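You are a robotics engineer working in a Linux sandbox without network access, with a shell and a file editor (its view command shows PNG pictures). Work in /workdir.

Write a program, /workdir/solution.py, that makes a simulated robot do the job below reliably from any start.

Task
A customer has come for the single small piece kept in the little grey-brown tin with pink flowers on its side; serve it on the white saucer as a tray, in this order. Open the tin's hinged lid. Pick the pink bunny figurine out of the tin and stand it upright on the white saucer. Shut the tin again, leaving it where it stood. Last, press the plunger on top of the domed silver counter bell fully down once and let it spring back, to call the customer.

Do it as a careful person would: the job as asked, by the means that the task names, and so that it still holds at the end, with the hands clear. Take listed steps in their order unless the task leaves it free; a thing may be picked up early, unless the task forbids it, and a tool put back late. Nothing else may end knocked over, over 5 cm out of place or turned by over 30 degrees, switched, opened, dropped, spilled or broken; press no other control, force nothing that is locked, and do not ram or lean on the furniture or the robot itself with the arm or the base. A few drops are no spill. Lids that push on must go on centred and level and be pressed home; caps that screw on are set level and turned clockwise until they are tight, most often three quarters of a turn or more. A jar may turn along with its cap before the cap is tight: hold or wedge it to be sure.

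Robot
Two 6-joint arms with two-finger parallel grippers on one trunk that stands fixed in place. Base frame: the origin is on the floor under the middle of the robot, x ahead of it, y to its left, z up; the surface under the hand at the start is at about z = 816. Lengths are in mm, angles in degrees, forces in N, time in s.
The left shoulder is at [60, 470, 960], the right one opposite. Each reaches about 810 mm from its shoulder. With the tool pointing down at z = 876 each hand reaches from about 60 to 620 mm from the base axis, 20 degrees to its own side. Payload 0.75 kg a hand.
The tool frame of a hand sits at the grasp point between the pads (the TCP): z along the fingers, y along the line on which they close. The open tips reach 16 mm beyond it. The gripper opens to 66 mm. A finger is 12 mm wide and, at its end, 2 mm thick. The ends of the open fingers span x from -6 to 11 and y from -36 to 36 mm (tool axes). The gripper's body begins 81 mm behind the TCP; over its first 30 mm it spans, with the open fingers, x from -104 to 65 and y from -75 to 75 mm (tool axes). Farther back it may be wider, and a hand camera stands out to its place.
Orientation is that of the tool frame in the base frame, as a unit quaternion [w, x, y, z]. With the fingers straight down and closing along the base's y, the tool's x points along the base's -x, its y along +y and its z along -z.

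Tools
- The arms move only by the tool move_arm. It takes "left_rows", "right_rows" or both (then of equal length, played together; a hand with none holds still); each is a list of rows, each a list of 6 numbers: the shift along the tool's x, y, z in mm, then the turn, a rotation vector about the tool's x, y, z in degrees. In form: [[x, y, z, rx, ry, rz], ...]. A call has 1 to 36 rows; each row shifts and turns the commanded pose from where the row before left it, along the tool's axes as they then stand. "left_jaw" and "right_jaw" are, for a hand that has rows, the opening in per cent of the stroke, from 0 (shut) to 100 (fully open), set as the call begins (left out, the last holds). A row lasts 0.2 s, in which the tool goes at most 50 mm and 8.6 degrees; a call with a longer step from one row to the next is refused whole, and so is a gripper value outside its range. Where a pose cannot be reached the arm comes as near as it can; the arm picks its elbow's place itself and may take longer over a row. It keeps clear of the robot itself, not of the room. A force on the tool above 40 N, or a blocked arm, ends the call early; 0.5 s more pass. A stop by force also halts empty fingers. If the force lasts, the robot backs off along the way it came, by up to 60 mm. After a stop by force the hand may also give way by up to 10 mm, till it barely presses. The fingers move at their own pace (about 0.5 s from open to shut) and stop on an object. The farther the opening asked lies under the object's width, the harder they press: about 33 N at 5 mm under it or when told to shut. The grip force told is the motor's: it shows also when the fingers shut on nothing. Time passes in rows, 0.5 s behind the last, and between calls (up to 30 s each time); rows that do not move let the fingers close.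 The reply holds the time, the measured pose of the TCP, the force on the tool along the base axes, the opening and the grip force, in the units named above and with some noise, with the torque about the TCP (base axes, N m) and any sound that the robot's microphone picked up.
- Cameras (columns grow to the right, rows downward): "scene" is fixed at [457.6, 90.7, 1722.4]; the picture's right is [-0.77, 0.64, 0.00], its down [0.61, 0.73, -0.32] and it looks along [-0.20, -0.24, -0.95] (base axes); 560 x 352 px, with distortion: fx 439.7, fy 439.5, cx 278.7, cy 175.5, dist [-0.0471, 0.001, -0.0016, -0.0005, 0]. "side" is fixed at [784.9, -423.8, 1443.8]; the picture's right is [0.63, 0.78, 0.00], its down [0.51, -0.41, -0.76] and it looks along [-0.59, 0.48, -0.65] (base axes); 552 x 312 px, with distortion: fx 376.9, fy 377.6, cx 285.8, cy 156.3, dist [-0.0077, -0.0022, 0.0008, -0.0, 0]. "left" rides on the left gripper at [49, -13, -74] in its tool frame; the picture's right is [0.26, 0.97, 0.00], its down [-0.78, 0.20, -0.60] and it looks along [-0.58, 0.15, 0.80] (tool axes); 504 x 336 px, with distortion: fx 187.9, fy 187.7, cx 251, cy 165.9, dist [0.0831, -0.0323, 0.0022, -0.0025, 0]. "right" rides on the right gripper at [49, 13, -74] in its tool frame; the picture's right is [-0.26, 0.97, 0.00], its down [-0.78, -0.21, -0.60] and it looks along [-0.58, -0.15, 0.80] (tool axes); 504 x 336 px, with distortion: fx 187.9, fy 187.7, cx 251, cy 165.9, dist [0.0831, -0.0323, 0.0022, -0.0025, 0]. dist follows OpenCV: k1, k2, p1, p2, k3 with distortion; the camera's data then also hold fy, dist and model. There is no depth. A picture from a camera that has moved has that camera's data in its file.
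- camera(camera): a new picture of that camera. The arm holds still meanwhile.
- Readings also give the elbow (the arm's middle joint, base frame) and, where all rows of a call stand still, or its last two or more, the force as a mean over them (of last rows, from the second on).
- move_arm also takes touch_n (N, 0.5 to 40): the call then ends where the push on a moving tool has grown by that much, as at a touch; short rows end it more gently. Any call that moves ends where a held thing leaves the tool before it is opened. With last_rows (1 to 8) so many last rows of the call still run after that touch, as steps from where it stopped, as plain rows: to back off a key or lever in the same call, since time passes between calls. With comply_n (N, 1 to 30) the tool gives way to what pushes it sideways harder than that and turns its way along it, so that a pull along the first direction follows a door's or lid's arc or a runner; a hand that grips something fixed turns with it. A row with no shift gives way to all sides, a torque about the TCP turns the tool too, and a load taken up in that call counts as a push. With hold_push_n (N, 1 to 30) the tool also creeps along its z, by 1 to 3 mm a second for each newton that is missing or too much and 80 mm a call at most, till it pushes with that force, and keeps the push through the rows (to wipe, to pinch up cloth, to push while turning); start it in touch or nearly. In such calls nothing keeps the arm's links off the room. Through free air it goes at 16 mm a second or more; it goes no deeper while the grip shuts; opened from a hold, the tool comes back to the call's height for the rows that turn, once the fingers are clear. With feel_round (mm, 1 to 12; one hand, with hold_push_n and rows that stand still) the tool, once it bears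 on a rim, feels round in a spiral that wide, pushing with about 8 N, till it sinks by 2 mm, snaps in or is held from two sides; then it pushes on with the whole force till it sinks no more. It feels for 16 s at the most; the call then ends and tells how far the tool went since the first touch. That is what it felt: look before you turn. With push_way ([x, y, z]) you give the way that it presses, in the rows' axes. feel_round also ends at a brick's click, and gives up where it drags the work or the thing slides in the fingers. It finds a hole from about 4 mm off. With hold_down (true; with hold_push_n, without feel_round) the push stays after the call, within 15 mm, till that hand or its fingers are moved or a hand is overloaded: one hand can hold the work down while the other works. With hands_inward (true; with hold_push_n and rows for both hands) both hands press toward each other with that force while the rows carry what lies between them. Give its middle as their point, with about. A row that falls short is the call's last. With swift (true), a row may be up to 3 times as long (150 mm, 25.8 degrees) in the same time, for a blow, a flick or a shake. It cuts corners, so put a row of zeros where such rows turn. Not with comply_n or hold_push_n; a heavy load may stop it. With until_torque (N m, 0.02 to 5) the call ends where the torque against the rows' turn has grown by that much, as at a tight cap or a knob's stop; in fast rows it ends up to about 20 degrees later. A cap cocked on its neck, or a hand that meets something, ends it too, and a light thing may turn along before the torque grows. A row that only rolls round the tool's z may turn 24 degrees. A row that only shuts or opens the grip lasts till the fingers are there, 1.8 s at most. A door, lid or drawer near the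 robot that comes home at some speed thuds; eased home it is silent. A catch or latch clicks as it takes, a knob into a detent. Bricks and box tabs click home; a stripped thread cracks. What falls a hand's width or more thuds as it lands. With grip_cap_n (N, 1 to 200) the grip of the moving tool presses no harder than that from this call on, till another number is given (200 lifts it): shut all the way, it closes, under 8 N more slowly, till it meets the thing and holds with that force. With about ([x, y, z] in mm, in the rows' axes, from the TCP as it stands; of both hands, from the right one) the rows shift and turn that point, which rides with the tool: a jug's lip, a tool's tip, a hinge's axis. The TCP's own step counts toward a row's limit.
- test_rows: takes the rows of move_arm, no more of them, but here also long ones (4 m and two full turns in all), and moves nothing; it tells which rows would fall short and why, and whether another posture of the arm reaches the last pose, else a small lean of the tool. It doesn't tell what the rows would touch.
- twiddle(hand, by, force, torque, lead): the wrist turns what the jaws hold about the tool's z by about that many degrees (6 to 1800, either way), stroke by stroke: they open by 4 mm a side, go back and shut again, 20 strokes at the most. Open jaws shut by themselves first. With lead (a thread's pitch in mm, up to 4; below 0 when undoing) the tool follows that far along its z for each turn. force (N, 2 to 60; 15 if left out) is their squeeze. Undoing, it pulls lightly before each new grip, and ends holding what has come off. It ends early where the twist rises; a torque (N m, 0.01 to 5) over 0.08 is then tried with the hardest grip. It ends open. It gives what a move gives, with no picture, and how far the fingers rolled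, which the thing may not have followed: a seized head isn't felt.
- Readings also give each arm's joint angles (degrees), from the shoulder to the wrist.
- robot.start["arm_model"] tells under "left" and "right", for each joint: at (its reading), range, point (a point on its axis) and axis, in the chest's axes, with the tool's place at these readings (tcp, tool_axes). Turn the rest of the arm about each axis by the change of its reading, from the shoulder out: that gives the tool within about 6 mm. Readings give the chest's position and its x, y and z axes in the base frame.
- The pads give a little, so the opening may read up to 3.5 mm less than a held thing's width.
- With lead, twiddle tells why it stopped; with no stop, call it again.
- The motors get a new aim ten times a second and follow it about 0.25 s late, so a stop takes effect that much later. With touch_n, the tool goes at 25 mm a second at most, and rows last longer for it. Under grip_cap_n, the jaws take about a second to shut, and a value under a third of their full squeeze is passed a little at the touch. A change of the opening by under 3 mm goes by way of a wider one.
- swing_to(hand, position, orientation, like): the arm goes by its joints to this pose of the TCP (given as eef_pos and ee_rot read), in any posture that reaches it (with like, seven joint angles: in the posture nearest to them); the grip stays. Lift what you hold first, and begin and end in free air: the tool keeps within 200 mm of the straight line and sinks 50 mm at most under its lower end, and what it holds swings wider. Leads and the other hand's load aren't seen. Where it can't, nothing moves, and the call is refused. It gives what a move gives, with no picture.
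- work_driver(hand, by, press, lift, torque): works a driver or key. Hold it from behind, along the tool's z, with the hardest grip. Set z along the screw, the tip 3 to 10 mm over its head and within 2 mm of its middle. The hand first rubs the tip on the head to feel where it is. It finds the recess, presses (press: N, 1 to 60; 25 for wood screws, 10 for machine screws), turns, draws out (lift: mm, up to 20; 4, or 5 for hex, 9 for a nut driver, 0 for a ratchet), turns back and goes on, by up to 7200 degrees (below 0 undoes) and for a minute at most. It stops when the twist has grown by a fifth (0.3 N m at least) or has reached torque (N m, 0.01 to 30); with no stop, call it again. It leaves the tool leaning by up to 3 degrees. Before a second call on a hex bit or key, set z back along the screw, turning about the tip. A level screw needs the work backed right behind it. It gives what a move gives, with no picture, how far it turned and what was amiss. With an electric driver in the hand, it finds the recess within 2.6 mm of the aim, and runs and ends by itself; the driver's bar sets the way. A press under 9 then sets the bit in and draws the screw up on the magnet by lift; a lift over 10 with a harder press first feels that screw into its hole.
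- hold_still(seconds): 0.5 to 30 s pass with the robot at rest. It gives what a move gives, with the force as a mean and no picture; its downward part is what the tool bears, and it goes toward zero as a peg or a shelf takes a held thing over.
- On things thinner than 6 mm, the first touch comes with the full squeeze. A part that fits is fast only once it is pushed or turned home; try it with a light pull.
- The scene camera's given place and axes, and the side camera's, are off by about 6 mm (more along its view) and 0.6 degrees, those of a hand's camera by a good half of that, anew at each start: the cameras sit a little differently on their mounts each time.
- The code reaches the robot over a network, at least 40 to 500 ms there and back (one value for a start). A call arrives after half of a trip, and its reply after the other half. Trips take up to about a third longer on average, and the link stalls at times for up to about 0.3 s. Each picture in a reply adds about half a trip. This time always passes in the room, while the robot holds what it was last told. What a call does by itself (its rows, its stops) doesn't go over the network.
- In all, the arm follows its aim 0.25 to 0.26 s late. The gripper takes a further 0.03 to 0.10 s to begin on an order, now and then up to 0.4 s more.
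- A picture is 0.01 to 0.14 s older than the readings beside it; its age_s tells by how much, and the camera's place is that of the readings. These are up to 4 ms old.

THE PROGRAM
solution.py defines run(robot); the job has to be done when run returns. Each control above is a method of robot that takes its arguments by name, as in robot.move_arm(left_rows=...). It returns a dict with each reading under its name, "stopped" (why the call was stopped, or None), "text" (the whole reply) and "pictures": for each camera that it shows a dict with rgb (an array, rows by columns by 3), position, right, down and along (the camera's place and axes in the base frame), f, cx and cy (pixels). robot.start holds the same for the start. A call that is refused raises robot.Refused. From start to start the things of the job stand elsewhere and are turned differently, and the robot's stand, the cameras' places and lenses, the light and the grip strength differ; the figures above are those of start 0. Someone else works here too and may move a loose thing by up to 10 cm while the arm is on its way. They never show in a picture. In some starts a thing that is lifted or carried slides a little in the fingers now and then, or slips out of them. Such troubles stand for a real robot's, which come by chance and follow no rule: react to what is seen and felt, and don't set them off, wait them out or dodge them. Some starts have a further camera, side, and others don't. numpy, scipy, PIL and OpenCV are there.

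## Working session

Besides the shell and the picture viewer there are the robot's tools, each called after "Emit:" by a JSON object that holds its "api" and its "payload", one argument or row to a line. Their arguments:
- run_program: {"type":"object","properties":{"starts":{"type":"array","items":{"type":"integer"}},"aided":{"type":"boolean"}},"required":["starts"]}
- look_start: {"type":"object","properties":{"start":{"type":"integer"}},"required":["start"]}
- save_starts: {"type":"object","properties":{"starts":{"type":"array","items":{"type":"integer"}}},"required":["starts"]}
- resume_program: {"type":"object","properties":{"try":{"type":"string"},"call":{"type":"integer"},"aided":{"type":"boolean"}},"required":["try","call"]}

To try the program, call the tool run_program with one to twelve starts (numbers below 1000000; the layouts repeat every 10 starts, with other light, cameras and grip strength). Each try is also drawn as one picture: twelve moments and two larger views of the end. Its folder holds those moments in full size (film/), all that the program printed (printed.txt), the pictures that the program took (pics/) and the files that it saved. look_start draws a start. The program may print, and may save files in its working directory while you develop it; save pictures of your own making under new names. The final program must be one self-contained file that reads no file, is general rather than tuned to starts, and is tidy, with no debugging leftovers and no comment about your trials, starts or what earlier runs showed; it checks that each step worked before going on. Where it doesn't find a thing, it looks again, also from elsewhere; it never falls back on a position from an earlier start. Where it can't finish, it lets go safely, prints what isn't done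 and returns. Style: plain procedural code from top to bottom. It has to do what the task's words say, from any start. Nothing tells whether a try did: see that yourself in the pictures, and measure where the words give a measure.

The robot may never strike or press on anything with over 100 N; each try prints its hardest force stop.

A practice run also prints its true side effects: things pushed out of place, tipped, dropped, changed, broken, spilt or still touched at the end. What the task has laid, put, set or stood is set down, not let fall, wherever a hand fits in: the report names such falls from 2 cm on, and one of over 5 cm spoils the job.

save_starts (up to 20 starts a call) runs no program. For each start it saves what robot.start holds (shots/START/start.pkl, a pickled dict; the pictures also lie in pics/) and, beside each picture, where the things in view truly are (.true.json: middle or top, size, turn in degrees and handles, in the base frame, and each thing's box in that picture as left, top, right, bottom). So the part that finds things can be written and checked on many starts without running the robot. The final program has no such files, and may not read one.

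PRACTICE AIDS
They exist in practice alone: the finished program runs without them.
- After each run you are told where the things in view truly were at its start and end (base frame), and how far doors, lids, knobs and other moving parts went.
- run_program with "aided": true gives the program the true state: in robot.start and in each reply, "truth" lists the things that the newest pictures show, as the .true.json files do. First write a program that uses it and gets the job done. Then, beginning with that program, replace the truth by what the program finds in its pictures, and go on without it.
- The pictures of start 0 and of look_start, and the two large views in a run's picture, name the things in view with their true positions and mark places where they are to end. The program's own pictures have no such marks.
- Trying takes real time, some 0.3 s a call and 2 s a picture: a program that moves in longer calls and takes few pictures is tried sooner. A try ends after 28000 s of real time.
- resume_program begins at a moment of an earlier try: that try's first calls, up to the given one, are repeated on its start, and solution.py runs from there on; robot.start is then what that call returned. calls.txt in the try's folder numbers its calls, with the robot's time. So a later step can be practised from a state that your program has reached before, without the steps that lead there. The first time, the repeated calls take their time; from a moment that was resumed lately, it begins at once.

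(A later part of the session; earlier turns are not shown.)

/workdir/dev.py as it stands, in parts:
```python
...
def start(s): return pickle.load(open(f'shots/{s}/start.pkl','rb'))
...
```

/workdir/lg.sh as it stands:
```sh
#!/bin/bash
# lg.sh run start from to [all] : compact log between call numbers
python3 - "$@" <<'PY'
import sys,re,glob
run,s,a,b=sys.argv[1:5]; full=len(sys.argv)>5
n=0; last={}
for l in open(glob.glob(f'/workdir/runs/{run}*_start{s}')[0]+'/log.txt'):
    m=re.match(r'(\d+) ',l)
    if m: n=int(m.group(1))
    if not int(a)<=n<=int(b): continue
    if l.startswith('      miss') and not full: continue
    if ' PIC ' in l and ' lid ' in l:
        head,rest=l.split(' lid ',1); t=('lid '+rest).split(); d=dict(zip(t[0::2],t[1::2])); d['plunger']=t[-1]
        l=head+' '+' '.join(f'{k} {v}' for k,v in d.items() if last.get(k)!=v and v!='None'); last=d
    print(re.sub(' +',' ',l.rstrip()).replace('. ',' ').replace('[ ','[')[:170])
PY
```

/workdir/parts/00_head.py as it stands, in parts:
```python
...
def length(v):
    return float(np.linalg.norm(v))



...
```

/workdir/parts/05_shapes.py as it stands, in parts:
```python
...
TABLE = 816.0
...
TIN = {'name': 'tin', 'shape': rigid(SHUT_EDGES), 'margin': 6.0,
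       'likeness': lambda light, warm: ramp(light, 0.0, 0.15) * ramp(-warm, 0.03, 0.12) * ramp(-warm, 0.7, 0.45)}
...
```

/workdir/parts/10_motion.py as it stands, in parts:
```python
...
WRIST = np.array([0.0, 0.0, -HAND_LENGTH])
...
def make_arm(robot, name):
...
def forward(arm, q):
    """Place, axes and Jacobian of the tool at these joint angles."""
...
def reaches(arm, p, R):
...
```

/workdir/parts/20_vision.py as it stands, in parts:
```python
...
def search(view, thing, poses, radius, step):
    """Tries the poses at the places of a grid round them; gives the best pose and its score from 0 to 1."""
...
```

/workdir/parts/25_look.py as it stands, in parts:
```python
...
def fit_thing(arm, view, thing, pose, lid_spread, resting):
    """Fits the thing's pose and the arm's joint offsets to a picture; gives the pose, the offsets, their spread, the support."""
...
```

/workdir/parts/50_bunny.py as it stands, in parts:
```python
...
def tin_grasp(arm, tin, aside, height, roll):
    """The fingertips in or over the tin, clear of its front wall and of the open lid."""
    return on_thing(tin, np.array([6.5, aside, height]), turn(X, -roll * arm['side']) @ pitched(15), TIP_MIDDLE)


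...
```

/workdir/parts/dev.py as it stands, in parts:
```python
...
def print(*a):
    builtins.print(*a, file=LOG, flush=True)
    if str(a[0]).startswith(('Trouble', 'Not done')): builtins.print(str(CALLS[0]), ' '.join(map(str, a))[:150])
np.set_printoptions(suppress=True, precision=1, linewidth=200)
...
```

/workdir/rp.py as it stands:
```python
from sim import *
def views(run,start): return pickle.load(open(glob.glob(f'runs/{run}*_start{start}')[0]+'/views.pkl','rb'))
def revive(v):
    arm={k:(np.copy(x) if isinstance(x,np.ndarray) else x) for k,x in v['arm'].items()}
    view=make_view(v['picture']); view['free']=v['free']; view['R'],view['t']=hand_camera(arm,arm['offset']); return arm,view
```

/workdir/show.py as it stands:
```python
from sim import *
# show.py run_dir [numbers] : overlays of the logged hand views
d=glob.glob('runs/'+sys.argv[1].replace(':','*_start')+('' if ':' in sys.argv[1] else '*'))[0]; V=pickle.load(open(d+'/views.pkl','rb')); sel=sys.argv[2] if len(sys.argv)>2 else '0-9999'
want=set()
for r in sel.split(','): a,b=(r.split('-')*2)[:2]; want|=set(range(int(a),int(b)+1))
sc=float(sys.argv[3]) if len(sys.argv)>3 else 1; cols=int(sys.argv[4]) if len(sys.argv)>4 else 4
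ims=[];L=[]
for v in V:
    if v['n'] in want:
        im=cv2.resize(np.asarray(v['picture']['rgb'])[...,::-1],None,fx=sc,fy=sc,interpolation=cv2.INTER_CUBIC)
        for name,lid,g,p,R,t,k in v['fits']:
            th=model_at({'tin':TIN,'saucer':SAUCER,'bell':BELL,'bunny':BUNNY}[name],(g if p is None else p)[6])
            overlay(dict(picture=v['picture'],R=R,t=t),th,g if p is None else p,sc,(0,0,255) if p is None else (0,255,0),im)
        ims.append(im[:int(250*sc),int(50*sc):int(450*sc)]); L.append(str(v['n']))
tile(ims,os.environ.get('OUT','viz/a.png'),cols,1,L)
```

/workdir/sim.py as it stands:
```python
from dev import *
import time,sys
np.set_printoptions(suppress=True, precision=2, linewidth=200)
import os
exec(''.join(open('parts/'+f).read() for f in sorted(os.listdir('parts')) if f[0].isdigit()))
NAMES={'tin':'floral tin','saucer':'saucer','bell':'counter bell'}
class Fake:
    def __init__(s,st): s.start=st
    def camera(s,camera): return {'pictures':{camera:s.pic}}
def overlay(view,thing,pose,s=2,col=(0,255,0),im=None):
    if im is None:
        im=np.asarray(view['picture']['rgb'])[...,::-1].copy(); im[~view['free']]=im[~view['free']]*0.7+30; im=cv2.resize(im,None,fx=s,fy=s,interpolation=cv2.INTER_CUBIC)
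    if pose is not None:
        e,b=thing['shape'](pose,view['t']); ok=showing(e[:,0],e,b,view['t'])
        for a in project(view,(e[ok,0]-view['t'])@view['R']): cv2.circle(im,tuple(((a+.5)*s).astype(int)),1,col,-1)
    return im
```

Emit:
{"api": "run_program", "payload": {
  "starts": [0,6,7],
  "aided": true
}}

```text
start 0: the program ran to its end; ended at 254 s after 91 calls; force stops 0; side effects: none; picture: runs/014_start0/film.png
truly, at the start (base frame, mm): floral tin lid middle [420.0, -50.0, 884.0], turned to -0.0 degrees (shut 0.0, open 100.0); saucer middle [326.0, -228.0, 826.0], turned 171.0 degrees; bell plunger middle [380.0, 120.0, 873.0], slid to -0.0 (shut 0.0, open 6.0); counter bell middle [380.0, 120.0, 839.0], turned -90.0 degrees; floral tin middle [419.0, -50.0, 846.0], turned -90.0 degrees; rubber price stamp middle [540.0, -190.0, 855.0], turned -90.0 degrees; pad of price tickets middle [555.0, -300.0, 821.0], turned -90.0 degrees; ink pad middle [544.0, -445.0, 823.0], turned -90.0 degrees; tag drawer middle [397.0, 42.0, 706.0], slid to 0.0 (shut 0.0, open 340.0); piggy bank middle [618.0, 104.0, 874.0], turned -70.0 degrees; dip dish middle [580.0, -70.0, 831.0], turned -90.0 degrees; ball of wrapping paper middle [680.0, -184.0, 830.0]; ink pad lid middle [616.0, -445.0, 819.0], turned to 180.0 degrees (shut 0.0, open 180.0)
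truly, at the end (base frame, mm): floral tin lid middle [415.0, -53.0, 884.0], turned to -0.0 degrees (shut 0.0, open 100.0); pink bunny figurine middle [324.0, -227.0, 850.0], turned -91.0 degrees; saucer middle [326.0, -228.0, 826.0], turned 171.0 degrees; bell plunger middle [379.0, 120.0, 873.0], slid to -0.0 (shut 0.0, open 6.0); ink pad middle [544.0, -445.0, 823.0], turned -90.0 degrees; sponge middle [560.0, -570.0, 832.0]; cloth drawer middle [397.0, -562.0, 706.0], slid to 0.0 (shut 0.0, open 340.0); pad of price tickets middle [555.0, -300.0, 821.0], turned -90.0 degrees; ink pad lid middle [616.0, -445.0, 819.0], turned to 180.0 degrees (shut 0.0, open 180.0); counter bell middle [379.0, 120.0, 839.0], turned -90.0 degrees
truly, parts that move: floral tin lid turns from 0 (shut) to 100 (open) degrees: -0 at the start, -0 to 99.1 on the way, -0 at the end; bell plunger slides from 0 (shut) to 6 (open) mm: -0 at the start, -0 to 6 on the way, -0 at the end; tag drawer slides from 0 (shut) to 340 (open) mm: 0 at the start, 0 to 0 on the way, 0 at the end; ink pad lid turns from 0 (shut) to 180 (open) degrees: 180 at the start, 180 to 180 on the way, 180 at the end; cloth drawer slides from 0 (shut) to 340 (open) mm: 0 at the start, 0 to 0 on the way, 0 at the end

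start 6: the program ran to its end; ended at 242 s after 91 calls; force stops 0; side effects: none; picture: runs/014_start6/film.png
truly, at the start (base frame, mm): floral tin lid middle [420.0, 50.0, 884.0], turned to -0.0 degrees (shut 0.0, open 100.0); saucer middle [388.0, -282.0, 826.0], turned 58.0 degrees; bell plunger middle [380.0, 220.0, 873.0], slid to -0.0 (shut 0.0, open 6.0); counter bell middle [380.0, 220.0, 839.0], turned -90.0 degrees; floral tin middle [419.0, 50.0, 846.0], turned -90.0 degrees; piggy bank middle [618.0, 204.0, 874.0], turned -70.0 degrees; rubber price stamp middle [540.0, -90.0, 855.0], turned -90.0 degrees; tag drawer middle [397.0, 142.0, 706.0], slid to 0.0 (shut 0.0, open 340.0); dip dish middle [580.0, 30.0, 831.0], turned -90.0 degrees; pad of price tickets middle [555.0, -200.0, 821.0], turned -90.0 degrees; coin middle [685.0, 80.0, 817.0], turned -90.0 degrees; ink pad middle [544.0, -345.0, 823.0], turned -90.0 degrees; coin middle [672.0, 15.0, 817.0], turned 50.0 degrees
truly, at the end (base frame, mm): floral tin lid middle [417.0, 56.0, 884.0], turned to -0.0 degrees (shut 0.0, open 100.0); pink bunny figurine middle [387.0, -280.0, 850.0], turned -100.0 degrees; saucer middle [388.0, -282.0, 826.0], turned 57.0 degrees; bell plunger middle [379.0, 220.0, 873.0], slid to -0.0 (shut 0.0, open 6.0); counter bell middle [379.0, 220.0, 839.0], turned -90.0 degrees; sponge middle [560.0, -470.0, 832.0]; cloth drawer middle [397.0, -462.0, 706.0], slid to 0.0 (shut 0.0, open 340.0); ink pad middle [544.0, -345.0, 823.0], turned -90.0 degrees; cash box lid middle [608.0, -670.0, 888.0], turned to -0.0 degrees (shut 0.0, open 100.0); ink pad lid middle [616.0, -345.0, 819.0], turned to 180.0 degrees (shut 0.0, open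 180.0)
truly, parts that move: floral tin lid turns from 0 (shut) to 100 (open) degrees: -0 at the start, -0 to 100 on the way, -0 at the end; bell plunger slides from 0 (shut) to 6 (open) mm: -0 at the start, -0 to 6 on the way, -0 at the end; tag drawer slides from 0 (shut) to 340 (open) mm: 0 at the start, 0 to 0 on the way, 0 at the end; cloth drawer slides from 0 (shut) to 340 (open) mm: 0 at the start, 0 to 0 on the way, 0 at the end; cash box lid turns from 0 (shut) to 100 (open) degrees: -0 at the start, -0 to -0 on the way, -0 at the end; ink pad lid turns from 0 (shut) to 180 (open) degrees: 180 at the start, 180 to 180 on the way, 180 at the end; kitchen scale tare button slides from 0 (shut) to 2 (open) mm: -0 at the start, -0 to -0 on the way, -0 at the end; cash box catch turns from 0 (shut) to 90 (open) degrees: 0 at the start, 0 to 0 on the way, 0 at the end

start 7: the program ran to its end; ended at 313 s after 129 calls; force stops 0; side effects: none; picture: runs/014_start7/film.png
truly, at the start (base frame, mm): floral tin lid middle [520.0, 50.0, 884.0], turned to -0.0 degrees (shut 0.0, open 100.0); saucer middle [424.0, -185.0, 826.0], turned -2.0 degrees; bell plunger middle [480.0, 220.0, 873.0], slid to -0.0 (shut 0.0, open 6.0); floral tin middle [519.0, 50.0, 846.0], turned -90.0 degrees; counter bell middle [480.0, 220.0, 839.0], turned -90.0 degrees; rubber price stamp middle [640.0, -90.0, 855.0], turned -90.0 degrees; pad of price tickets middle [655.0, -200.0, 821.0], turned -90.0 degrees; dip dish middle [680.0, 30.0, 831.0], turned -90.0 degrees; ink pad middle [644.0, -345.0, 823.0], turned -90.0 degrees; tag drawer middle [497.0, 142.0, 706.0], slid to 0.0 (shut 0.0, open 340.0)
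truly, at the end (base frame, mm): floral tin lid middle [526.0, 47.0, 884.0], turned to -0.0 degrees (shut 0.0, open 100.0); pink bunny figurine middle [425.0, -182.0, 850.0], turned -86.0 degrees; saucer middle [424.0, -185.0, 826.0], turned -2.0 degrees; bell plunger middle [480.0, 220.0, 873.0], slid to -0.0 (shut 0.0, open 6.0); counter bell middle [480.0, 220.0, 839.0], turned -90.0 degrees; cloth drawer middle [497.0, -462.0, 706.0], slid to 0.0 (shut 0.0, open 340.0)
truly, parts that move: floral tin lid turns from 0 (shut) to 100 (open) degrees: -0 at the start, -0 to 98.7 on the way, -0 at the end; bell plunger slides from 0 (shut) to 6 (open) mm: -0 at the start, -0 to 6 on the way, -0 at the end; tag drawer slides from 0 (shut) to 340 (open) mm: 0 at the start, 0 to 0 on the way, 0 at the end; cloth drawer slides from 0 (shut) to 340 (open) mm: 0 at the start, 0 to 0 on the way, 0 at the end; ink pad lid turns from 0 (shut) to 180 (open) degrees: 180 at the start, 180 to 180 on the way, 180 at the end; kitchen scale tare button slides from 0 (shut) to 2 (open) mm: -0 at the start, -0 to -0 on the way, -0 at the end
```

```bash
cd /workdir && cat > sm.py <<'EOF'
import sys,re,glob
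import numpy as np
# sm.py run : one short summary for each start of a run
for d in sorted(glob.glob(f'runs/{sys.argv[1]}*_start*'),key=lambda d:int(d.split('start')[1])):
    n=0; out=[]; last={}; sup={}; maxF=0; t=0
    for l in open(d+'/log.txt'):
        m=re.match(r'(\d+) ',l)
        if m: n=int(m.group(1))
        if l.startswith('=='): out.append(f'|{l.split()[1][:4]}@{n}')
        if l.startswith(('Trouble','Not done')): out.append(f'<{n} {l.strip()[9:60]}>')
        m=re.match(r'\d+ [lr] t(\d+)',l)
        if m: t=int(m.group(1))
        m=re.search(r'seen (\w+) .*support (\S+)',l)
        if m: sup[m.group(1)]=min(sup.get(m.group(1),9),float(m.group(2)))
        m=re.search(r'bunny in tin .*support (\S+)',l)
        if m: sup['in']=min(sup.get('in',9),float(m.group(1)))
        m=re.search(r'held \[(.*)\] -> \[(.*)\] support (\S+)',l)
        if m:
            a,b=(np.array(m.group(i).split(),float) for i in (1,2)); sup['held']=min(sup.get('held',9),float(m.group(3)))
            if np.abs(a-b)[:5].max()>4: out.append(f'held{n}:{(b-a)[:5].round().astype(int).tolist()}'.replace(' ',''))
        m=re.search(r'bunny at \(.*\], (\S+)\) \(.*\], (\S+)\)',l)
        if m and float(m.group(1))-float(m.group(2))<0.03: out.append(f'at{n}:{m.group(1)}/{m.group(2)}')
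        if l.startswith('pressed'): out.append(re.sub(' +',' ',l.strip()))
        if 'heard' in l and 'click' in l: out.append('click')
        if ' PIC ' in l and ' lid ' in l:
            w=('lid '+l.split(' lid ',1)[1]).split(); D=dict(zip(w[0::2],w[1::2]))
            for k in ('tin','saucer','bell','bunny'):
                if D.get(k,'None')!='None':
                    p=np.array(D[k].split('/')[0].split(','),float); tilt=float(D[k].split('/')[2]) if '/' in D[k] and D[k].split('/')[2]!='None' else 0
                    if k=='bunny':
                        if tilt>12: out.append(f'bunny{n}:{D[k]}') if last.get('bt')!=D[k] else 0; last['bt']=D[k]
                        continue
                    if k in last and (np.linalg.norm(p-last[k])>3.5 or tilt>2): out.append(f'{k}{n}:{(p-last[k]).astype(int).tolist()}/{tilt:.0f}'.replace(' ','')); last[k]=p
                    last.setdefault(k,p)
    print(d.split('start')[1],f't{t} n{n}',' '.join(out),' '.join(f'{k}{v:.2f}' for k,v in sup.items()))
EOF
python3 sm.py 014
```

```text
0 t254 n91 |open@3 |serv@35 tin49:[-3,-2,0]/0 held49:[1,-2,-5,-4,-3] |shut@64 |ring@77 click pressed [-0.9 0.2 7.3] True tin0.91 in0.88 saucer0.85 held0.91 bell1.00
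6 t242 n91 |open@3 tin24:[3,2,0]/0 |serv@32 tin48:[-4,3,0]/0 |shut@63 |ring@77 click pressed [-1.3 -0.4 6. ] True tin0.91 in0.85 saucer0.80 held0.95 bell1.00
7 t313 n129 |open@3 tin16:[5,1,1]/3 |serv@31 tin46:[2,-4,-1]/0 |shut@101 |ring@114 click pressed [-1. -0.3 5.3] True tin0.82 in0.87 held0.89 saucer0.77 bell1.00
```

Emit:
{"api": "run_program", "payload": {
  "starts": [21,22,23,24,25,28,29,36],
  "aided": true
}}

```text
start 21: the program ran to its end; ended at 336 s after 130 calls; force stops 0; side effects: none; picture: runs/015_start21/film.png
truly, at the start (base frame, mm): floral tin lid middle [470.0, 50.0, 884.0], turned to -0.0 degrees (shut 0.0, open 100.0); saucer middle [409.0, -228.0, 826.0], turned -4.0 degrees; bell plunger middle [430.0, 220.0, 873.0], slid to -0.0 (shut 0.0, open 6.0); counter bell middle [430.0, 220.0, 839.0], turned -90.0 degrees; floral tin middle [469.0, 50.0, 846.0], turned -90.0 degrees; rubber price stamp middle [590.0, -90.0, 855.0], turned -90.0 degrees; tag drawer middle [447.0, 142.0, 706.0], slid to 0.0 (shut 0.0, open 340.0); piggy bank middle [669.0, 204.0, 874.0], turned -70.0 degrees; pad of price tickets middle [605.0, -200.0, 821.0], turned -90.0 degrees; dip dish middle [630.0, 30.0, 831.0], turned -90.0 degrees; ink pad middle [594.0, -345.0, 823.0], turned -90.0 degrees; ball of wrapping paper middle [730.0, -84.0, 830.0]; coin middle [735.0, 80.0, 817.0], turned -90.0 degrees
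truly, at the end (base frame, mm): floral tin lid middle [469.0, 51.0, 884.0], turned to -0.0 degrees (shut 0.0, open 100.0); pink bunny figurine middle [408.0, -226.0, 850.0], turned -88.0 degrees; saucer middle [409.0, -228.0, 826.0], turned -4.0 degrees; bell plunger middle [430.0, 220.0, 873.0], slid to -0.0 (shut 0.0, open 6.0); counter bell middle [430.0, 220.0, 839.0], turned -90.0 degrees; cloth drawer middle [447.0, -462.0, 706.0], slid to 0.0 (shut 0.0, open 340.0); sponge middle [610.0, -470.0, 832.0]; ink pad middle [594.0, -345.0, 823.0], turned -90.0 degrees
truly, parts that move: floral tin lid turns from 0 (shut) to 100 (open) degrees: -0 at the start, -0 to 98.5 on the way, -0 at the end; bell plunger slides from 0 (shut) to 6 (open) mm: -0 at the start, -0 to 6 on the way, -0 at the end; tag drawer slides from 0 (shut) to 340 (open) mm: 0 at the start, 0 to 0 on the way, 0 at the end; cloth drawer slides from 0 (shut) to 340 (open) mm: 0 at the start, 0 to 0 on the way, 0 at the end; ink pad lid turns from 0 (shut) to 180 (open) degrees: 180 at the start, 180 to 180 on the way, 180 at the end; kitchen scale tare button slides from 0 (shut) to 2 (open) mm: -0 at the start, -0 to -0 on the way, -0 at the end; cash box catch turns from 0 (shut) to 90 (open) degrees: 0 at the start, 0 to 0 on the way, 0 at the end

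start 22: the program ran to its end; ended at 228 s after 90 calls; force stops 0; side effects: none; picture: runs/015_start22/film.png
truly, at the start (base frame, mm): floral tin lid middle [420.0, -50.0, 884.0], turned to -0.0 degrees (shut 0.0, open 100.0); saucer middle [337.0, -232.0, 826.0], turned 149.0 degrees; bell plunger middle [380.0, 120.0, 873.0], slid to -0.0 (shut 0.0, open 6.0); counter bell middle [380.0, 120.0, 839.0], turned -90.0 degrees; floral tin middle [419.0, -50.0, 846.0], turned -90.0 degrees; rubber price stamp middle [540.0, -190.0, 855.0], turned -90.0 degrees; pad of price tickets middle [555.0, -300.0, 821.0], turned -90.0 degrees; piggy bank middle [618.0, 104.0, 874.0], turned -70.0 degrees; tag drawer middle [397.0, 42.0, 706.0], slid to 0.0 (shut 0.0, open 340.0); ink pad middle [544.0, -445.0, 823.0], turned -90.0 degrees; dip dish middle [580.0, -70.0, 831.0], turned -90.0 degrees; ball of wrapping paper middle [680.0, -184.0, 830.0]; ink pad lid middle [616.0, -445.0, 819.0], turned to 180.0 degrees (shut 0.0, open 180.0); coin middle [672.0, -85.0, 817.0], turned 50.0 degrees; coin middle [685.0, -20.0, 817.0], turned -90.0 degrees; kitchen scale tare button middle [714.0, -385.0, 835.0], slid to -0.0 (shut 0.0, open 2.0)
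truly, at the end (base frame, mm): floral tin lid middle [421.0, -53.0, 884.0], turned to -0.0 degrees (shut 0.0, open 100.0); pink bunny figurine middle [335.0, -229.0, 850.0], turned -93.0 degrees; saucer middle [337.0, -232.0, 826.0], turned 149.0 degrees; bell plunger middle [381.0, 120.0, 873.0], slid to -0.0 (shut 0.0, open 6.0); ink pad middle [544.0, -445.0, 823.0], turned -90.0 degrees; sponge middle [560.0, -570.0, 832.0]; cloth drawer middle [397.0, -562.0, 706.0], slid to 0.0 (shut 0.0, open 340.0); pad of price tickets middle [555.0, -300.0, 821.0], turned -90.0 degrees; ink pad lid middle [616.0, -445.0, 819.0], turned to 180.0 degrees (shut 0.0, open 180.0); counter bell middle [381.0, 120.0, 839.0], turned -90.0 degrees; rubber price stamp middle [540.0, -190.0, 855.0], turned -90.0 degrees
truly, parts that move: floral tin lid turns from 0 (shut) to 100 (open) degrees: -0 at the start, -0 to 97.3 on the way, -0 at the end; bell plunger slides from 0 (shut) to 6 (open) mm: -0 at the start, -0 to 6 on the way, -0 at the end; tag drawer slides from 0 (shut) to 340 (open) mm: 0 at the start, 0 to 0 on the way, 0 at the end; ink pad lid turns from 0 (shut) to 180 (open) degrees: 180 at the start, 180 to 180 on the way, 180 at the end; kitchen scale tare button slides from 0 (shut) to 2 (open) mm: -0 at the start, -0 to -0 on the way, -0 at the end; cloth drawer slides from 0 (shut) to 340 (open) mm: 0 at the start, 0 to 0 on the way, 0 at the end

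start 23: the program ran to its end; ended at 268 s after 91 calls; force stops 0; side effects: none; picture: runs/015_start23/film.png
truly, at the start (base frame, mm): floral tin lid middle [420.0, 0.0, 884.0], turned to -0.0 degrees (shut 0.0, open 100.0); saucer middle [367.0, -286.0, 826.0], turned 123.0 degrees; bell plunger middle [380.0, 170.0, 873.0], slid to -0.0 (shut 0.0, open 6.0); floral tin middle [419.0, 0.0, 846.0], turned -90.0 degrees; rubber price stamp middle [540.0, -140.0, 855.0], turned -90.0 degrees; counter bell middle [380.0, 170.0, 839.0], turned -90.0 degrees; pad of price tickets middle [555.0, -250.0, 821.0], turned -90.0 degrees; dip dish middle [580.0, -20.0, 831.0], turned -90.0 degrees; tag drawer middle [397.0, 92.0, 706.0], slid to 0.0 (shut 0.0, open 340.0); ball of wrapping paper middle [680.0, -134.0, 830.0]; ink pad middle [544.0, -395.0, 823.0], turned -90.0 degrees; coin middle [672.0, -35.0, 817.0], turned 50.0 degrees; piggy bank middle [618.0, 154.0, 874.0], turned -70.0 degrees; coin middle [685.0, 30.0, 817.0], turned -90.0 degrees; coin middle [700.0, -5.0, 817.0], turned -20.0 degrees
truly, at the end (base frame, mm): floral tin lid middle [422.0, -3.0, 884.0], turned to -0.0 degrees (shut 0.0, open 100.0); pink bunny figurine middle [366.0, -285.0, 850.0], turned -94.0 degrees; saucer middle [367.0, -286.0, 826.0], turned 123.0 degrees; bell plunger middle [381.0, 170.0, 873.0], slid to -0.0 (shut 0.0, open 6.0); sponge middle [560.0, -520.0, 832.0]; ink pad middle [544.0, -395.0, 823.0], turned -90.0 degrees; cloth drawer middle [397.0, -512.0, 706.0], slid to 0.0 (shut 0.0, open 340.0); counter bell middle [381.0, 170.0, 839.0], turned -90.0 degrees; ink pad lid middle [616.0, -395.0, 819.0], turned to 180.0 degrees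 (shut 0.0, open 180.0); pad of price tickets middle [555.0, -250.0, 821.0], turned -90.0 degrees
truly, parts that move: floral tin lid turns from 0 (shut) to 100 (open) degrees: -0 at the start, -0 to 97.4 on the way, -0 at the end; bell plunger slides from 0 (shut) to 6 (open) mm: -0 at the start, -0 to 6 on the way, -0 at the end; tag drawer slides from 0 (shut) to 340 (open) mm: 0 at the start, 0 to 0 on the way, 0 at the end; cloth drawer slides from 0 (shut) to 340 (open) mm: 0 at the start, 0 to 0 on the way, 0 at the end; ink pad lid turns from 0 (shut) to 180 (open) degrees: 180 at the start, 180 to 180 on the way, 180 at the end; cash box lid turns from 0 (shut) to 100 (open) degrees: -0 at the start, -0 to -0 on the way, -0 at the end; kitchen scale tare button slides from 0 (shut) to 2 (open) mm: -0 at the start, -0 to -0 on the way, -0 at the end

start 24: the program ran to its end; ended at 237 s after 94 calls; force stops 0; side effects: none; picture: runs/015_start24/film.png
truly, at the start (base frame, mm): floral tin lid middle [420.0, -50.0, 884.0], turned to -0.0 degrees (shut 0.0, open 100.0); saucer middle [369.0, -224.0, 826.0], turned 152.0 degrees; bell plunger middle [380.0, 120.0, 873.0], slid to -0.0 (shut 0.0, open 6.0); counter bell middle [380.0, 120.0, 839.0], turned -90.0 degrees; floral tin middle [419.0, -50.0, 846.0], turned -90.0 degrees; rubber price stamp middle [540.0, -190.0, 855.0], turned -90.0 degrees; pad of price tickets middle [555.0, -300.0, 821.0], turned -90.0 degrees; tag drawer middle [397.0, 42.0, 706.0], slid to 0.0 (shut 0.0, open 340.0); dip dish middle [580.0, -70.0, 831.0], turned -90.0 degrees; piggy bank middle [618.0, 104.0, 874.0], turned -70.0 degrees
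truly, at the end (base frame, mm): floral tin lid middle [418.0, -52.0, 884.0], turned to -0.0 degrees (shut 0.0, open 100.0); pink bunny figurine middle [367.0, -222.0, 850.0], turned -92.0 degrees; saucer middle [369.0, -224.0, 826.0], turned 152.0 degrees; bell plunger middle [381.0, 119.0, 873.0], slid to -0.0 (shut 0.0, open 6.0); ink pad middle [544.0, -445.0, 823.0], turned -90.0 degrees; sponge middle [560.0, -570.0, 832.0]; cloth drawer middle [397.0, -562.0, 706.0], slid to 0.0 (shut 0.0, open 340.0); pad of price tickets middle [555.0, -300.0, 821.0], turned -90.0 degrees; ink pad lid middle [616.0, -445.0, 819.0], turned to 180.0 degrees (shut 0.0, open 180.0); counter bell middle [381.0, 119.0, 839.0], turned -90.0 degrees
truly, parts that move: floral tin lid turns from 0 (shut) to 100 (open) degrees: -0 at the start, -0 to 98.8 on the way, -0 at the end; bell plunger slides from 0 (shut) to 6 (open) mm: -0 at the start, -0 to 6 on the way, -0 at the end; tag drawer slides from 0 (shut) to 340 (open) mm: 0 at the start, 0 to 0 on the way, 0 at the end; cloth drawer slides from 0 (shut) to 340 (open) mm: 0 at the start, 0 to 0 on the way, 0 at the end; ink pad lid turns from 0 (shut) to 180 (open) degrees: 180 at the start, 180 to 180 on the way, 180 at the end

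start 25: the program ran to its end; ended at 319 s after 118 calls; force stops 0; side effects: none; picture: runs/015_start25/film.png
truly, at the start (base frame, mm): floral tin lid middle [470.0, 0.0, 884.0], turned to -0.0 degrees (shut 0.0, open 100.0); saucer middle [418.0, -221.0, 826.0], turned 168.0 degrees; bell plunger middle [430.0, 170.0, 873.0], slid to -0.0 (shut 0.0, open 6.0); floral tin middle [469.0, 0.0, 846.0], turned -90.0 degrees; counter bell middle [430.0, 170.0, 839.0], turned -90.0 degrees; rubber price stamp middle [590.0, -140.0, 855.0], turned -90.0 degrees; pad of price tickets middle [605.0, -250.0, 821.0], turned -90.0 degrees; dip dish middle [630.0, -20.0, 831.0], turned -90.0 degrees; ink pad middle [594.0, -395.0, 823.0], turned -90.0 degrees; tag drawer middle [447.0, 92.0, 706.0], slid to 0.0 (shut 0.0, open 340.0)
truly, at the end (base frame, mm): floral tin lid middle [465.0, 0.0, 884.0], turned to -0.0 degrees (shut 0.0, open 100.0); pink bunny figurine middle [415.0, -220.0, 850.0], turned -92.0 degrees; saucer middle [418.0, -221.0, 826.0], turned 168.0 degrees; bell plunger middle [431.0, 169.0, 873.0], slid to -0.0 (shut 0.0, open 6.0); cloth drawer middle [447.0, -512.0, 706.0], slid to 0.0 (shut 0.0, open 340.0); counter bell middle [431.0, 169.0, 839.0], turned -90.0 degrees; ink pad middle [594.0, -395.0, 823.0], turned -90.0 degrees; sponge middle [610.0, -520.0, 832.0]
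truly, parts that move: floral tin lid turns from 0 (shut) to 100 (open) degrees: -0 at the start, -0 to 96.3 on the way, -0 at the end; bell plunger slides from 0 (shut) to 6 (open) mm: -0 at the start, -0 to 6 on the way, -0 at the end; tag drawer slides from 0 (shut) to 340 (open) mm: 0 at the start, 0 to 0 on the way, 0 at the end; cloth drawer slides from 0 (shut) to 340 (open) mm: 0 at the start, 0 to 0 on the way, 0 at the end; ink pad lid turns from 0 (shut) to 180 (open) degrees: 180 at the start, 180 to 180 on the way, 180 at the end; kitchen scale tare button slides from 0 (shut) to 2 (open) mm: -0 at the start, -0 to -0 on the way, -0 at the end
19 Trouble: the lid did not come up.

start 28: the program ran to its end; ended at 250 s after 91 calls; force stops 0; side effects: none; picture: runs/015_start28/film.png
truly, at the start (base frame, mm): floral tin lid middle [420.0, 0.0, 884.0], turned to -0.0 degrees (shut 0.0, open 100.0); saucer middle [330.0, -213.0, 826.0], turned -127.0 degrees; bell plunger middle [380.0, 170.0, 873.0], slid to -0.0 (shut 0.0, open 6.0); counter bell middle [380.0, 170.0, 839.0], turned -90.0 degrees; floral tin middle [419.0, 0.0, 846.0], turned -90.0 degrees; rubber price stamp middle [540.0, -140.0, 855.0], turned -90.0 degrees; pad of price tickets middle [555.0, -250.0, 821.0], turned -90.0 degrees; piggy bank middle [618.0, 154.0, 874.0], turned -70.0 degrees; dip dish middle [580.0, -20.0, 831.0], turned -90.0 degrees; tag drawer middle [397.0, 92.0, 706.0], slid to 0.0 (shut 0.0, open 340.0); ink pad middle [544.0, -395.0, 823.0], turned -90.0 degrees; ball of wrapping paper middle [680.0, -134.0, 830.0]; coin middle [672.0, -35.0, 817.0], turned 50.0 degrees; ink pad lid middle [616.0, -395.0, 819.0], turned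 to 180.0 degrees (shut 0.0, open 180.0)
truly, at the end (base frame, mm): floral tin lid middle [418.0, 2.0, 884.0], turned to -0.0 degrees (shut 0.0, open 100.0); pink bunny figurine middle [328.0, -212.0, 850.0], turned -92.0 degrees; saucer middle [330.0, -213.0, 826.0], turned -127.0 degrees; bell plunger middle [380.0, 170.0, 873.0], slid to -0.0 (shut 0.0, open 6.0); sponge middle [560.0, -520.0, 832.0]; ink pad middle [544.0, -395.0, 823.0], turned -90.0 degrees; cloth drawer middle [397.0, -512.0, 706.0], slid to 0.0 (shut 0.0, open 340.0); counter bell middle [380.0, 170.0, 839.0], turned -90.0 degrees; ink pad lid middle [616.0, -395.0, 819.0], turned to 180.0 degrees (shut 0.0, open 180.0); pad of price tickets middle [555.0, -250.0, 821.0], turned -90.0 degrees
truly, parts that move: floral tin lid turns from 0 (shut) to 100 (open) degrees: -0 at the start, -0 to 97.9 on the way, -0 at the end; bell plunger slides from 0 (shut) to 6 (open) mm: -0 at the start, -0 to 6 on the way, -0 at the end; tag drawer slides from 0 (shut) to 340 (open) mm: 0 at the start, 0 to 0 on the way, 0 at the end; ink pad lid turns from 0 (shut) to 180 (open) degrees: 180 at the start, 180 to 180 on the way, 180 at the end; cloth drawer slides from 0 (shut) to 340 (open) mm: 0 at the start, 0 to 0 on the way, 0 at the end; cash box lid turns from 0 (shut) to 100 (open) degrees: -0 at the start, -0 to -0 on the way, -0 at the end

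start 29: the program ran to its end; ended at 242 s after 94 calls; force stops 0; side effects: none; picture: runs/015_start29/film.png
truly, at the start (base frame, mm): floral tin lid middle [470.0, 0.0, 884.0], turned to -0.0 degrees (shut 0.0, open 100.0); saucer middle [421.0, -254.0, 826.0], turned 13.0 degrees; bell plunger middle [430.0, 170.0, 873.0], slid to -0.0 (shut 0.0, open 6.0); counter bell middle [430.0, 170.0, 839.0], turned -90.0 degrees; floral tin middle [469.0, 0.0, 846.0], turned -90.0 degrees; tag drawer middle [447.0, 92.0, 706.0], slid to 0.0 (shut 0.0, open 340.0); piggy bank middle [668.0, 154.0, 874.0], turned -70.0 degrees; dip dish middle [630.0, -20.0, 831.0], turned -90.0 degrees; rubber price stamp middle [590.0, -140.0, 855.0], turned -90.0 degrees; pad of price tickets middle [605.0, -250.0, 821.0], turned -90.0 degrees
truly, at the end (base frame, mm): floral tin lid middle [469.0, -3.0, 884.0], turned to -0.0 degrees (shut 0.0, open 100.0); pink bunny figurine middle [416.0, -252.0, 850.0], turned -92.0 degrees; saucer middle [421.0, -254.0, 826.0], turned 13.0 degrees; bell plunger middle [431.0, 170.0, 873.0], slid to -0.0 (shut 0.0, open 6.0); cloth drawer middle [447.0, -512.0, 706.0], slid to 0.0 (shut 0.0, open 340.0); ink pad middle [594.0, -395.0, 823.0], turned -90.0 degrees; sponge middle [610.0, -520.0, 832.0]; counter bell middle [431.0, 170.0, 839.0], turned -90.0 degrees
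truly, parts that move: floral tin lid turns from 0 (shut) to 100 (open) degrees: -0 at the start, -0 to 99.1 on the way, -0 at the end; bell plunger slides from 0 (shut) to 6 (open) mm: -0 at the start, -0 to 6 on the way, -0 at the end; tag drawer slides from 0 (shut) to 340 (open) mm: 0 at the start, 0 to 0 on the way, 0 at the end; cloth drawer slides from 0 (shut) to 340 (open) mm: 0 at the start, 0 to 0 on the way, 0 at the end; ink pad lid turns from 0 (shut) to 180 (open) degrees: 180 at the start, 180 to 180 on the way, 180 at the end; kitchen scale tare button slides from 0 (shut) to 2 (open) mm: -0 at the start, -0 to -0 on the way, -0 at the end

start 36: the program ran to its end; ended at 246 s after 101 calls; force stops 1, the hardest at 40 N; side effects: none; picture: runs/015_start36/film.png
truly, at the start (base frame, mm): floral tin lid middle [420.0, 50.0, 884.0], turned to -0.0 degrees (shut 0.0, open 100.0); saucer middle [388.0, -282.0, 826.0], turned 57.0 degrees; bell plunger middle [380.0, 220.0, 873.0], slid to -0.0 (shut 0.0, open 6.0); counter bell middle [380.0, 220.0, 839.0], turned -90.0 degrees; floral tin middle [419.0, 50.0, 846.0], turned -90.0 degrees; rubber price stamp middle [540.0, -90.0, 855.0], turned -90.0 degrees; pad of price tickets middle [555.0, -200.0, 821.0], turned -90.0 degrees; dip dish middle [580.0, 30.0, 831.0], turned -90.0 degrees; tag drawer middle [397.0, 142.0, 706.0], slid to 0.0 (shut 0.0, open 340.0); piggy bank middle [619.0, 204.0, 874.0], turned -70.0 degrees; ink pad middle [544.0, -345.0, 823.0], turned -90.0 degrees; ball of wrapping paper middle [680.0, -84.0, 830.0]; coin middle [672.0, 15.0, 817.0], turned 50.0 degrees; ink pad lid middle [616.0, -345.0, 819.0], turned to 180.0 degrees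 (shut 0.0, open 180.0); coin middle [685.0, 80.0, 817.0], turned -90.0 degrees; coin middle [700.0, 45.0, 817.0], turned -20.0 degrees
truly, at the end (base frame, mm): floral tin lid middle [418.0, 54.0, 884.0], turned to -0.0 degrees (shut 0.0, open 100.0); pink bunny figurine middle [386.0, -282.0, 850.0], turned -92.0 degrees; saucer middle [388.0, -282.0, 826.0], turned 57.0 degrees; bell plunger middle [381.0, 219.0, 873.0], slid to -0.0 (shut 0.0, open 6.0); counter bell middle [381.0, 219.0, 839.0], turned -90.0 degrees; sponge middle [560.0, -470.0, 832.0]; cloth drawer middle [397.0, -462.0, 706.0], slid to 0.0 (shut 0.0, open 340.0); ink pad middle [544.0, -345.0, 823.0], turned -90.0 degrees; cash box lid middle [608.0, -670.0, 888.0], turned to -0.0 degrees (shut 0.0, open 100.0); ink pad lid middle [616.0, -345.0, 819.0], turned to 180.0 degrees (shut 0.0, open 180.0)
truly, parts that move: floral tin lid turns from 0 (shut) to 100 (open) degrees: -0 at the start, -0 to 96 on the way, -0 at the end; bell plunger slides from 0 (shut) to 6 (open) mm: -0 at the start, -0 to 6 on the way, -0 at the end; tag drawer slides from 0 (shut) to 340 (open) mm: 0 at the start, 0 to 0 on the way, 0 at the end; ink pad lid turns from 0 (shut) to 180 (open) degrees: 180 at the start, 180 to 180 on the way, 180 at the end; cloth drawer slides from 0 (shut) to 340 (open) mm: 0 at the start, 0 to 0 on the way, 0 at the end; cash box catch turns from 0 (shut) to 90 (open) degrees: 0 at the start, 0 to 0 on the way, 0 at the end; cash box lid turns from 0 (shut) to 100 (open) degrees: -0 at the start, -0 to -0 on the way, -0 at the end; kitchen scale tare button slides from 0 (shut) to 2 (open) mm: -0 at the start, -0 to -0 on the way, -0 at the end
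50 Trouble: the right arm was stopped: stopped in row 25 (right hand): the force on the tool passed its limit at 40 N (the readings are from after the st
```

```bash
cd /workdir && python3 sm.py 015; ./lg.sh 015 25 12 22 | cut -c1-140; ./lg.sh 015 36 42 56 | cut -c1-140; python3 show.py 015:25 12-20 1.0 3
```

```text
21 t336 n130 |open@3 |serv@34 at71:0.86/0.84 at99:0.9/0.88 |shut@101 |ring@115 click pressed [0.2 0.9 5.1] True tin0.91 in0.84 held0.87 saucer0.77 bell1.00
22 t228 n90 |open@3 tin24:[2,-3,0]/0 |serv@32 |shut@62 |ring@76 click pressed [-0.6 0.7 6.4] True tin0.89 in0.88 saucer0.81 held0.92 bell1.00
23 t268 n91 |open@3 |serv@33 |shut@64 tin77:[2,-3,0]/0 |ring@77 click pressed [-1.2 0.8 6.3] True tin0.89 in0.90 saucer0.81 held0.91 bell1.00
24 t237 n94 |open@3 |serv@32 |shut@63 |ring@77 click pressed [-0.2 0.1 5.9] True tin0.90 in0.86 saucer0.84 held0.92 bell1.00
25 t319 n118 |open@3 <19 the lid did not come up.> tin40:[3,4,0]/0 |serv@56 tin72:[-2,-3,0]/0 |shut@88 tin104:[-6,-1,0]/0 |ring@104 click pressed [0.6 0.2 6.2] True tin0.90 in0.86 saucer0.83 held0.93 bell1.00
28 t250 n91 |open@3 |serv@32 |shut@63 |ring@77 click pressed [-0.8 0.7 6.6] True tin0.92 in0.90 saucer0.83 held0.94 bell1.00
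29 t242 n94 |open@3 |serv@36 |shut@66 |ring@80 click pressed [-1.9 0.4 5.8] True tin0.85 in0.82 saucer0.75 held0.90 bell1.00
36 t246 n101 |open@3 tin16:[-1,4,0]/0 tin23:[5,-2,0]/0 |serv@31 tin49:[-2,4,0]/0 <50 the right arm was stopped: stopped in row 25 (right> |shut@72 tin86:[-3,-2,0]/0 |ring@86 click pressed [0.1 1.5 5.9] True tin0.91 in0.85 saucer0.85 held0.94 bell1.00
12 PIC left lid -0.0 tin 469,0,846/-90.0/0 saucer 418,-221,826 bell 430,170,839 plunger -0.0
 seen tin [462.5 0 816 -0.1 -0 0.4 0 ] support 0.92 offset [0.8 -0.5 0.8 -1.6 0.8 0.7]
13 l t52 4 [473.1 33.1 898.3] F [-6 5 4.] gap 66.0 0.0
14 l t54 3 [475 33.2 901.8] F [16 -11 -6.] gap 66.0 0.0
15 l t55 3 [474.8 33.5 900 ] F [-3 3 4.] gap 66.0 0.0
16 l t59 4 [474.2 33.3 899.3] F [-2 1 4.] gap 39.5 10.0
17 l t61 9 [476.5 33.9 904.3] F [-19 12 1.] gap 39.5 10.4
18 PIC left lid 15.6 tin 469,1,847/-90.0/1 bunny 469,1,848/-91.0/1
 seen tin [463.2 -0 817.1 -1.4 -0.7 1.5 1.2] support 0.90 offset [0.8 -0.5 0.7 -1.6 0.8 0.7]
19 l t66 10 [474.2 33.4 901.5] F [17 -11 -5.] gap 39.3 9.6
Trouble: the lid did not come up.
20 l t67 4 [474.4 32.4 902.8] F [11 -8 -7.] gap 53.3 0.1
21 l t68 1 [474.3 32.4 903 ] F [11 -7 -6.] gap 53.3 0.1
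22 l t71 10 [472.2 64.3 928.9] F [16 -11 -5.] gap 53.3 0.1
42 r t121 15 [425.5 53 865.5] F [-10 -17 4.] gap 47.7 0.2
43 r t122 3 [426.7 54.2 862.9] F [-16 -26 2.] gap 47.6 0.1
44 r t123 3 [426.7 54.3 862.9] F [10 16 1.] gap 47.7 0.0
45 r t124 3 [426.4 53.4 862.7] F [18 30 5.] gap 47.6 0.1
46 r t125 3 [426.6 53.7 862.3] F [10 18 16.] gap 47.3 0.1
47 PIC right lid 95.9 tin 421,51,847/-91.0/1 bunny 421,51,848/-91.0/1 saucer 388,-282,826 bell 380,220,839 plunger -0.0
48 r t127 4 [427.4 52.7 861.2] F [-10 -16 8.] gap 33.5 17.8
49 PIC right tin 421,56,846/-91.0/0 bunny 422,51,847/-92.0/1
50 r t133 25 [427.6 50.3 929.2] F [5 10 4.] gap 33.5 17.0 stopped in row 25 (right hand): the force on the tool passed its limit at 40 N (th
Trouble: the right arm was stopped: stopped in row 25 (right hand): the force on the tool passed its limit at 40 N (the readings are from af
51 l t135 4 [271.3 483.9 1060.2] F [-2 -0 -2.] gap 65.5 0.0 ['stops so far: 1, the hardest at 40 N']
52 l t136 1 [271.4 483.9 1060.3] F [-1 -0 -2.] gap 65.5 0.1 ['stops so far: 1, the hardest at 40 N']
53 r t138 7 [428 49.3 969 ] F [17 25 3.] gap 33.5 17.2 ['stops so far: 1, the hardest at 40 N']
54 r t142 19 [352 -274.7 983.3] F [10 10 1.] gap 33.5 18.4 ['stops so far: 1, the hardest at 40 N']
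55 PIC right lid 96.0 tin 419,55,846/-91.0/0 bunny 346,-277,968/-92.0/10
 seen saucer [388.1 -283 816 0 -0 0 0 ] support 0.90 offset [-0.4 0.1 -0.3 1 0.9 -0.9]
56 r t146 13 [390.9 -285.5 889.4] F [2 2 7.] gap 33.5 18.3 ['stops so far: 1, the hardest at 40 N']
```

View /workdir/viz/a.png

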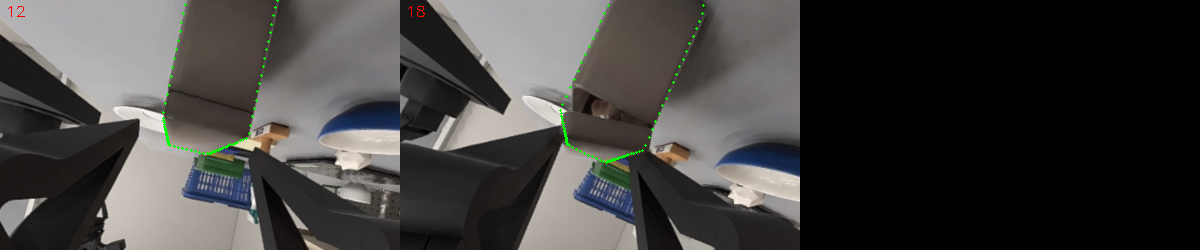

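```bash
cd /workdir && cat > z8.py <<'EOF'
from rp import *
rows=[]
for d in sorted(glob.glob('runs/01[345]_start*')):
    V=pickle.load(open(d+'/views.pkl','rb')); r=[]
    for v in V:
        a=v['arm']; p,R,_=forward(a,a['q']); w=length(p+R@WRIST-a['points'][1]); r.append((w,length(a['force']),a['q'][2],v['n']))
    r=np.array(r); rows.append(r)
    print(d[5:], ' '.join('%s'%('%2.0f'%r[(r[:,0]>=lo)&(r[:,0]<hi),1].max() if ((r[:,0]>=lo)&(r[:,0]<hi)).any() else '--') for lo,hi in zip((0,520,540,560,570,580,590,595),(520,540,560,570,580,590,595,620))), 'max w %.0f at %d'%(r[:,0].max(),r[r[:,0].argmax(),3]))
r=np.vstack(rows); 
for w in (540,560,570,580,590,595): i=np.abs(r[:,0]-w).argmin(); print(w,r[i,2].round(1),end='; ')
print(); a=V[0]['arm']; print(a['points'].round(), a['range'])
v=[v for v in views('015',25) if v['n']==18][0]; arm,view=revive(v); g=v['fits'][0][2]
for lid in (6,9,12,15,18):
    for sp in (.2,8): f=fit_thing(arm,view,TIN,np.r_[g[:6],lid],sp,False); print(lid,sp,f[0].round(1),round(f[3],2))
EOF
python3 z8.py
```

```text
013_start0 18 27 30 31 26 33 32 -- max w 590 at 121
013_start1 22 25 26 25 27 32 -- -- max w 585 at 262
014_start0 19 25 21 -- 32 32 -- -- max w 584 at 68
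014_start6 22 23 25 -- -- 35 26 -- max w 591 at 40
014_start7 23 24 14 -- 32 35 33 -- max w 591 at 114
015_start21 21 21 27 30 30 32 -- -- max w 585 at 77
015_start22 20 26 25 -- -- 32 -- -- max w 586 at 68
015_start23 23 -- 26 31 30 34 -- -- max w 590 at 38
015_start24 19 24 20 -- -- 31 -- -- max w 589 at 77
015_start25 24 25 -- -- 36 33 36 -- max w 592 at 92
015_start28 22 -- 22 29 29 25 34 -- max w 591 at 37
015_start29 21 24 -- -- -- 32 -- -- max w 589 at 43
015_start36 21 25 -- -- -- 39 -- -- max w 589 at 34
540 65.1; 560 56.3; 570 50.7; 580 44.8; 590 37.6; 595 35.4; 
[[  60.  470.  912.]
 [  60.  470.  960.]
 [ 128.  387. 1246.]
 [ 255.  233. 1236.]
 [ 319.  156. 1231.]
 [ 318.  157. 1127.]] [[-175.  175.]
 [-104.   70.]
 [   2.  178.]
 [-175.  175.]
 [-105.  126.]
 [-175.  175.]]
6 0.2 [463.1  -0.3 816.6  -2.1  -1.1   1.    6. ] 0.82
6 8 [463.3   0.  817.2  -1.2  -0.6   1.6   0.5] 0.89
9 0.2 [463.   -0.4 816.3  -2.   -1.2   0.7   9. ] 0.87
9 8 [463.2  -0.  817.2  -1.3  -0.6   1.5   0.5] 0.88
12 0.2 [462.5  -0.6 815.7  -2.5  -1.6  -0.4  12. ] 0.81
12 8 [463.2  -0.  817.1  -1.4  -0.7   1.5   1.2] 0.9
15 0.2 [462.7   1.  816.1   0.4  -0.7   0.9  15. ] 0.88
15 8 [462.8   0.  816.2  -1.3  -0.9   0.8  10.8] 0.83
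18 0.2 [462.    0.7 815.5  -0.1  -1.2  -0.6  18. ] 0.84
18 8 [462.2   1.1 816.2   0.3  -0.7   0.1  15. ] 0.88
```

```bash
cd /workdir && cat tp1.py | head -20; cat > z8.py <<'EOF'
from rp import *
st=pickle.load(open('shots/0/start.pkl','rb')); rb=Fake(st); arms=[make_arm(rb,'left'),make_arm(rb,'right')]
for xy in [(419,-50),(419,0),(419,50),(469,0),(469,50),(519,50),(560,30)]:
    tin=np.r_[xy,TABLE,0,0,0,0.]; w={'arms':arms,'tin':tin}; out=[]
    for L in (590,580,570,560):
        ARM_LENGTH=L; o=[]
        for plan in (plan_pinch,plan_shutting):
            try: a,l=plan(w,None); o.append(f"{a['name'][0]}{l}")
            except Trouble: o.append('--')
        for a in arms:
            o.append(a['name'][0]+'/'.join(str(next((r for r in range(45) if reaches(a,*tin_grasp(a,tin,0,h,r))),'-')) for h in (30,112)))
        out.append(' '.join(o))
    print(xy,' | '.join(out))
EOF
python3 z8.py
```

```text
from sim import *
for s in range(10):
    st=start(s); T=truth(s); rb=Fake(st); w={'arms':[make_arm(rb,'left'),make_arm(rb,'right')]}
    w['tin']=np.r_[T['floral tin']['centre'][:2],816,0,0,0,0]
    t=time.time(); a,l,g=plan_pinch(w); b,R=plan_tin_grasp(w); c,l2=plan_shutting(w)
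    print(s,w['tin'][:2],a['name'],l,g,b['name'],R,tin_grasp(b,w['tin'],np.array([6.5,0,95]))[2],c['name'],l2,'%.2f'%(time.time()-t))
a=w['arms'][1]; rng=np.random.default_rng(0); bad=0;n=0
for i in range(400):
    q=np.array([rng.uniform(-10,80),rng.uniform(-40,40),rng.uniform(25,130),rng.uniform(-80,80),rng.uniform(25,120),rng.uniform(-170,170)])
    p,R,_=forward(a,q)
    if R[2,2]>-.45: continue
    n+=1
    try: q1=posture(a,p,R); ok=np.abs(q1-q).max()<.5
    except Trouble: ok=False
    bad+=not ok
print(bad,n)
(419, -50) r40 l36 l8/14 r0/0 | r40 l36 l8/14 r0/0 | r40 l36 l8/14 r0/0 | r40 l36 l8/14 r0/0
(419, 0) l42 l36 l0/1 r0/1 | l42 l36 l0/1 r0/1 | l42 l36 l0/1 r0/1 | l42 l36 l0/1 r0/1
(419, 50) l40 l36 l0/0 r8/14 | l40 l36 l0/0 r8/14 | l40 l36 l0/0 r8/14 | l40 l36 l0/0 r8/14
(469, 0) l52 l36 l4/11 r4/11 | l52 l36 l4/11 r4/11 | l52 l36 l4/11 r4/11 | l52 l36 l4/11 r4/11
(469, 50) l46 l36 l0/0 r18/24 | l46 l36 l0/0 r18/24 | l46 l36 l0/0 r18/24 | l46 l36 l0/0 r18/24
(519, 50) l56 l42 l3/10 r30/36 | l56 l42 l3/10 r30/36 | l56 l42 l3/10 r30/36 | l56 l42 l3/10 r30/36
(560, 30) -- -- l21/28 r38/43 | -- -- l21/28 r38/43 | -- -- l21/28 r38/43 | -- -- l21/28 r38/43
```

```bash
cd /workdir && sed -i 's/^from rp import \*/from rp import *\nimport sim/; s/ARM_LENGTH=L;/sim.ARM_LENGTH=L;/' z8.py && python3 z8.py
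```

```text
(419, -50) r40 l36 l8/14 r0/0 | r40 r36 l12/18 r0/0 | r42 r36 l15/21 r0/0 | r44 r36 l18/24 r0/0
(419, 0) l42 l36 l0/1 r0/1 | l44 l36 l0/5 r0/4 | l46 l36 l1/8 r1/8 | l48 l36 l5/11 r5/11
(419, 50) l40 l36 l0/0 r8/14 | l40 l36 l0/0 r11/17 | l42 l36 l0/0 r15/21 | l44 l36 l0/0 r18/24
(469, 0) l52 l36 l4/11 r4/11 | l54 l40 l8/15 r8/14 | l56 l44 l11/18 r11/18 | l58 l48 l15/22 r15/22
(469, 50) l46 l36 l0/0 r18/24 | l48 l36 l0/1 r21/27 | l50 l36 l0/5 r25/31 | l54 l36 l2/9 r29/34
(519, 50) l56 l42 l3/10 r30/36 | l60 l46 l7/14 r34/40 | l64 l52 l11/18 r39/44 | -- l56 l15/22 r44/-
(560, 30) -- -- l21/28 r38/43 | -- -- l25/32 r43/- | -- -- l30/37 r-/- | -- -- l34/41 r-/-
```

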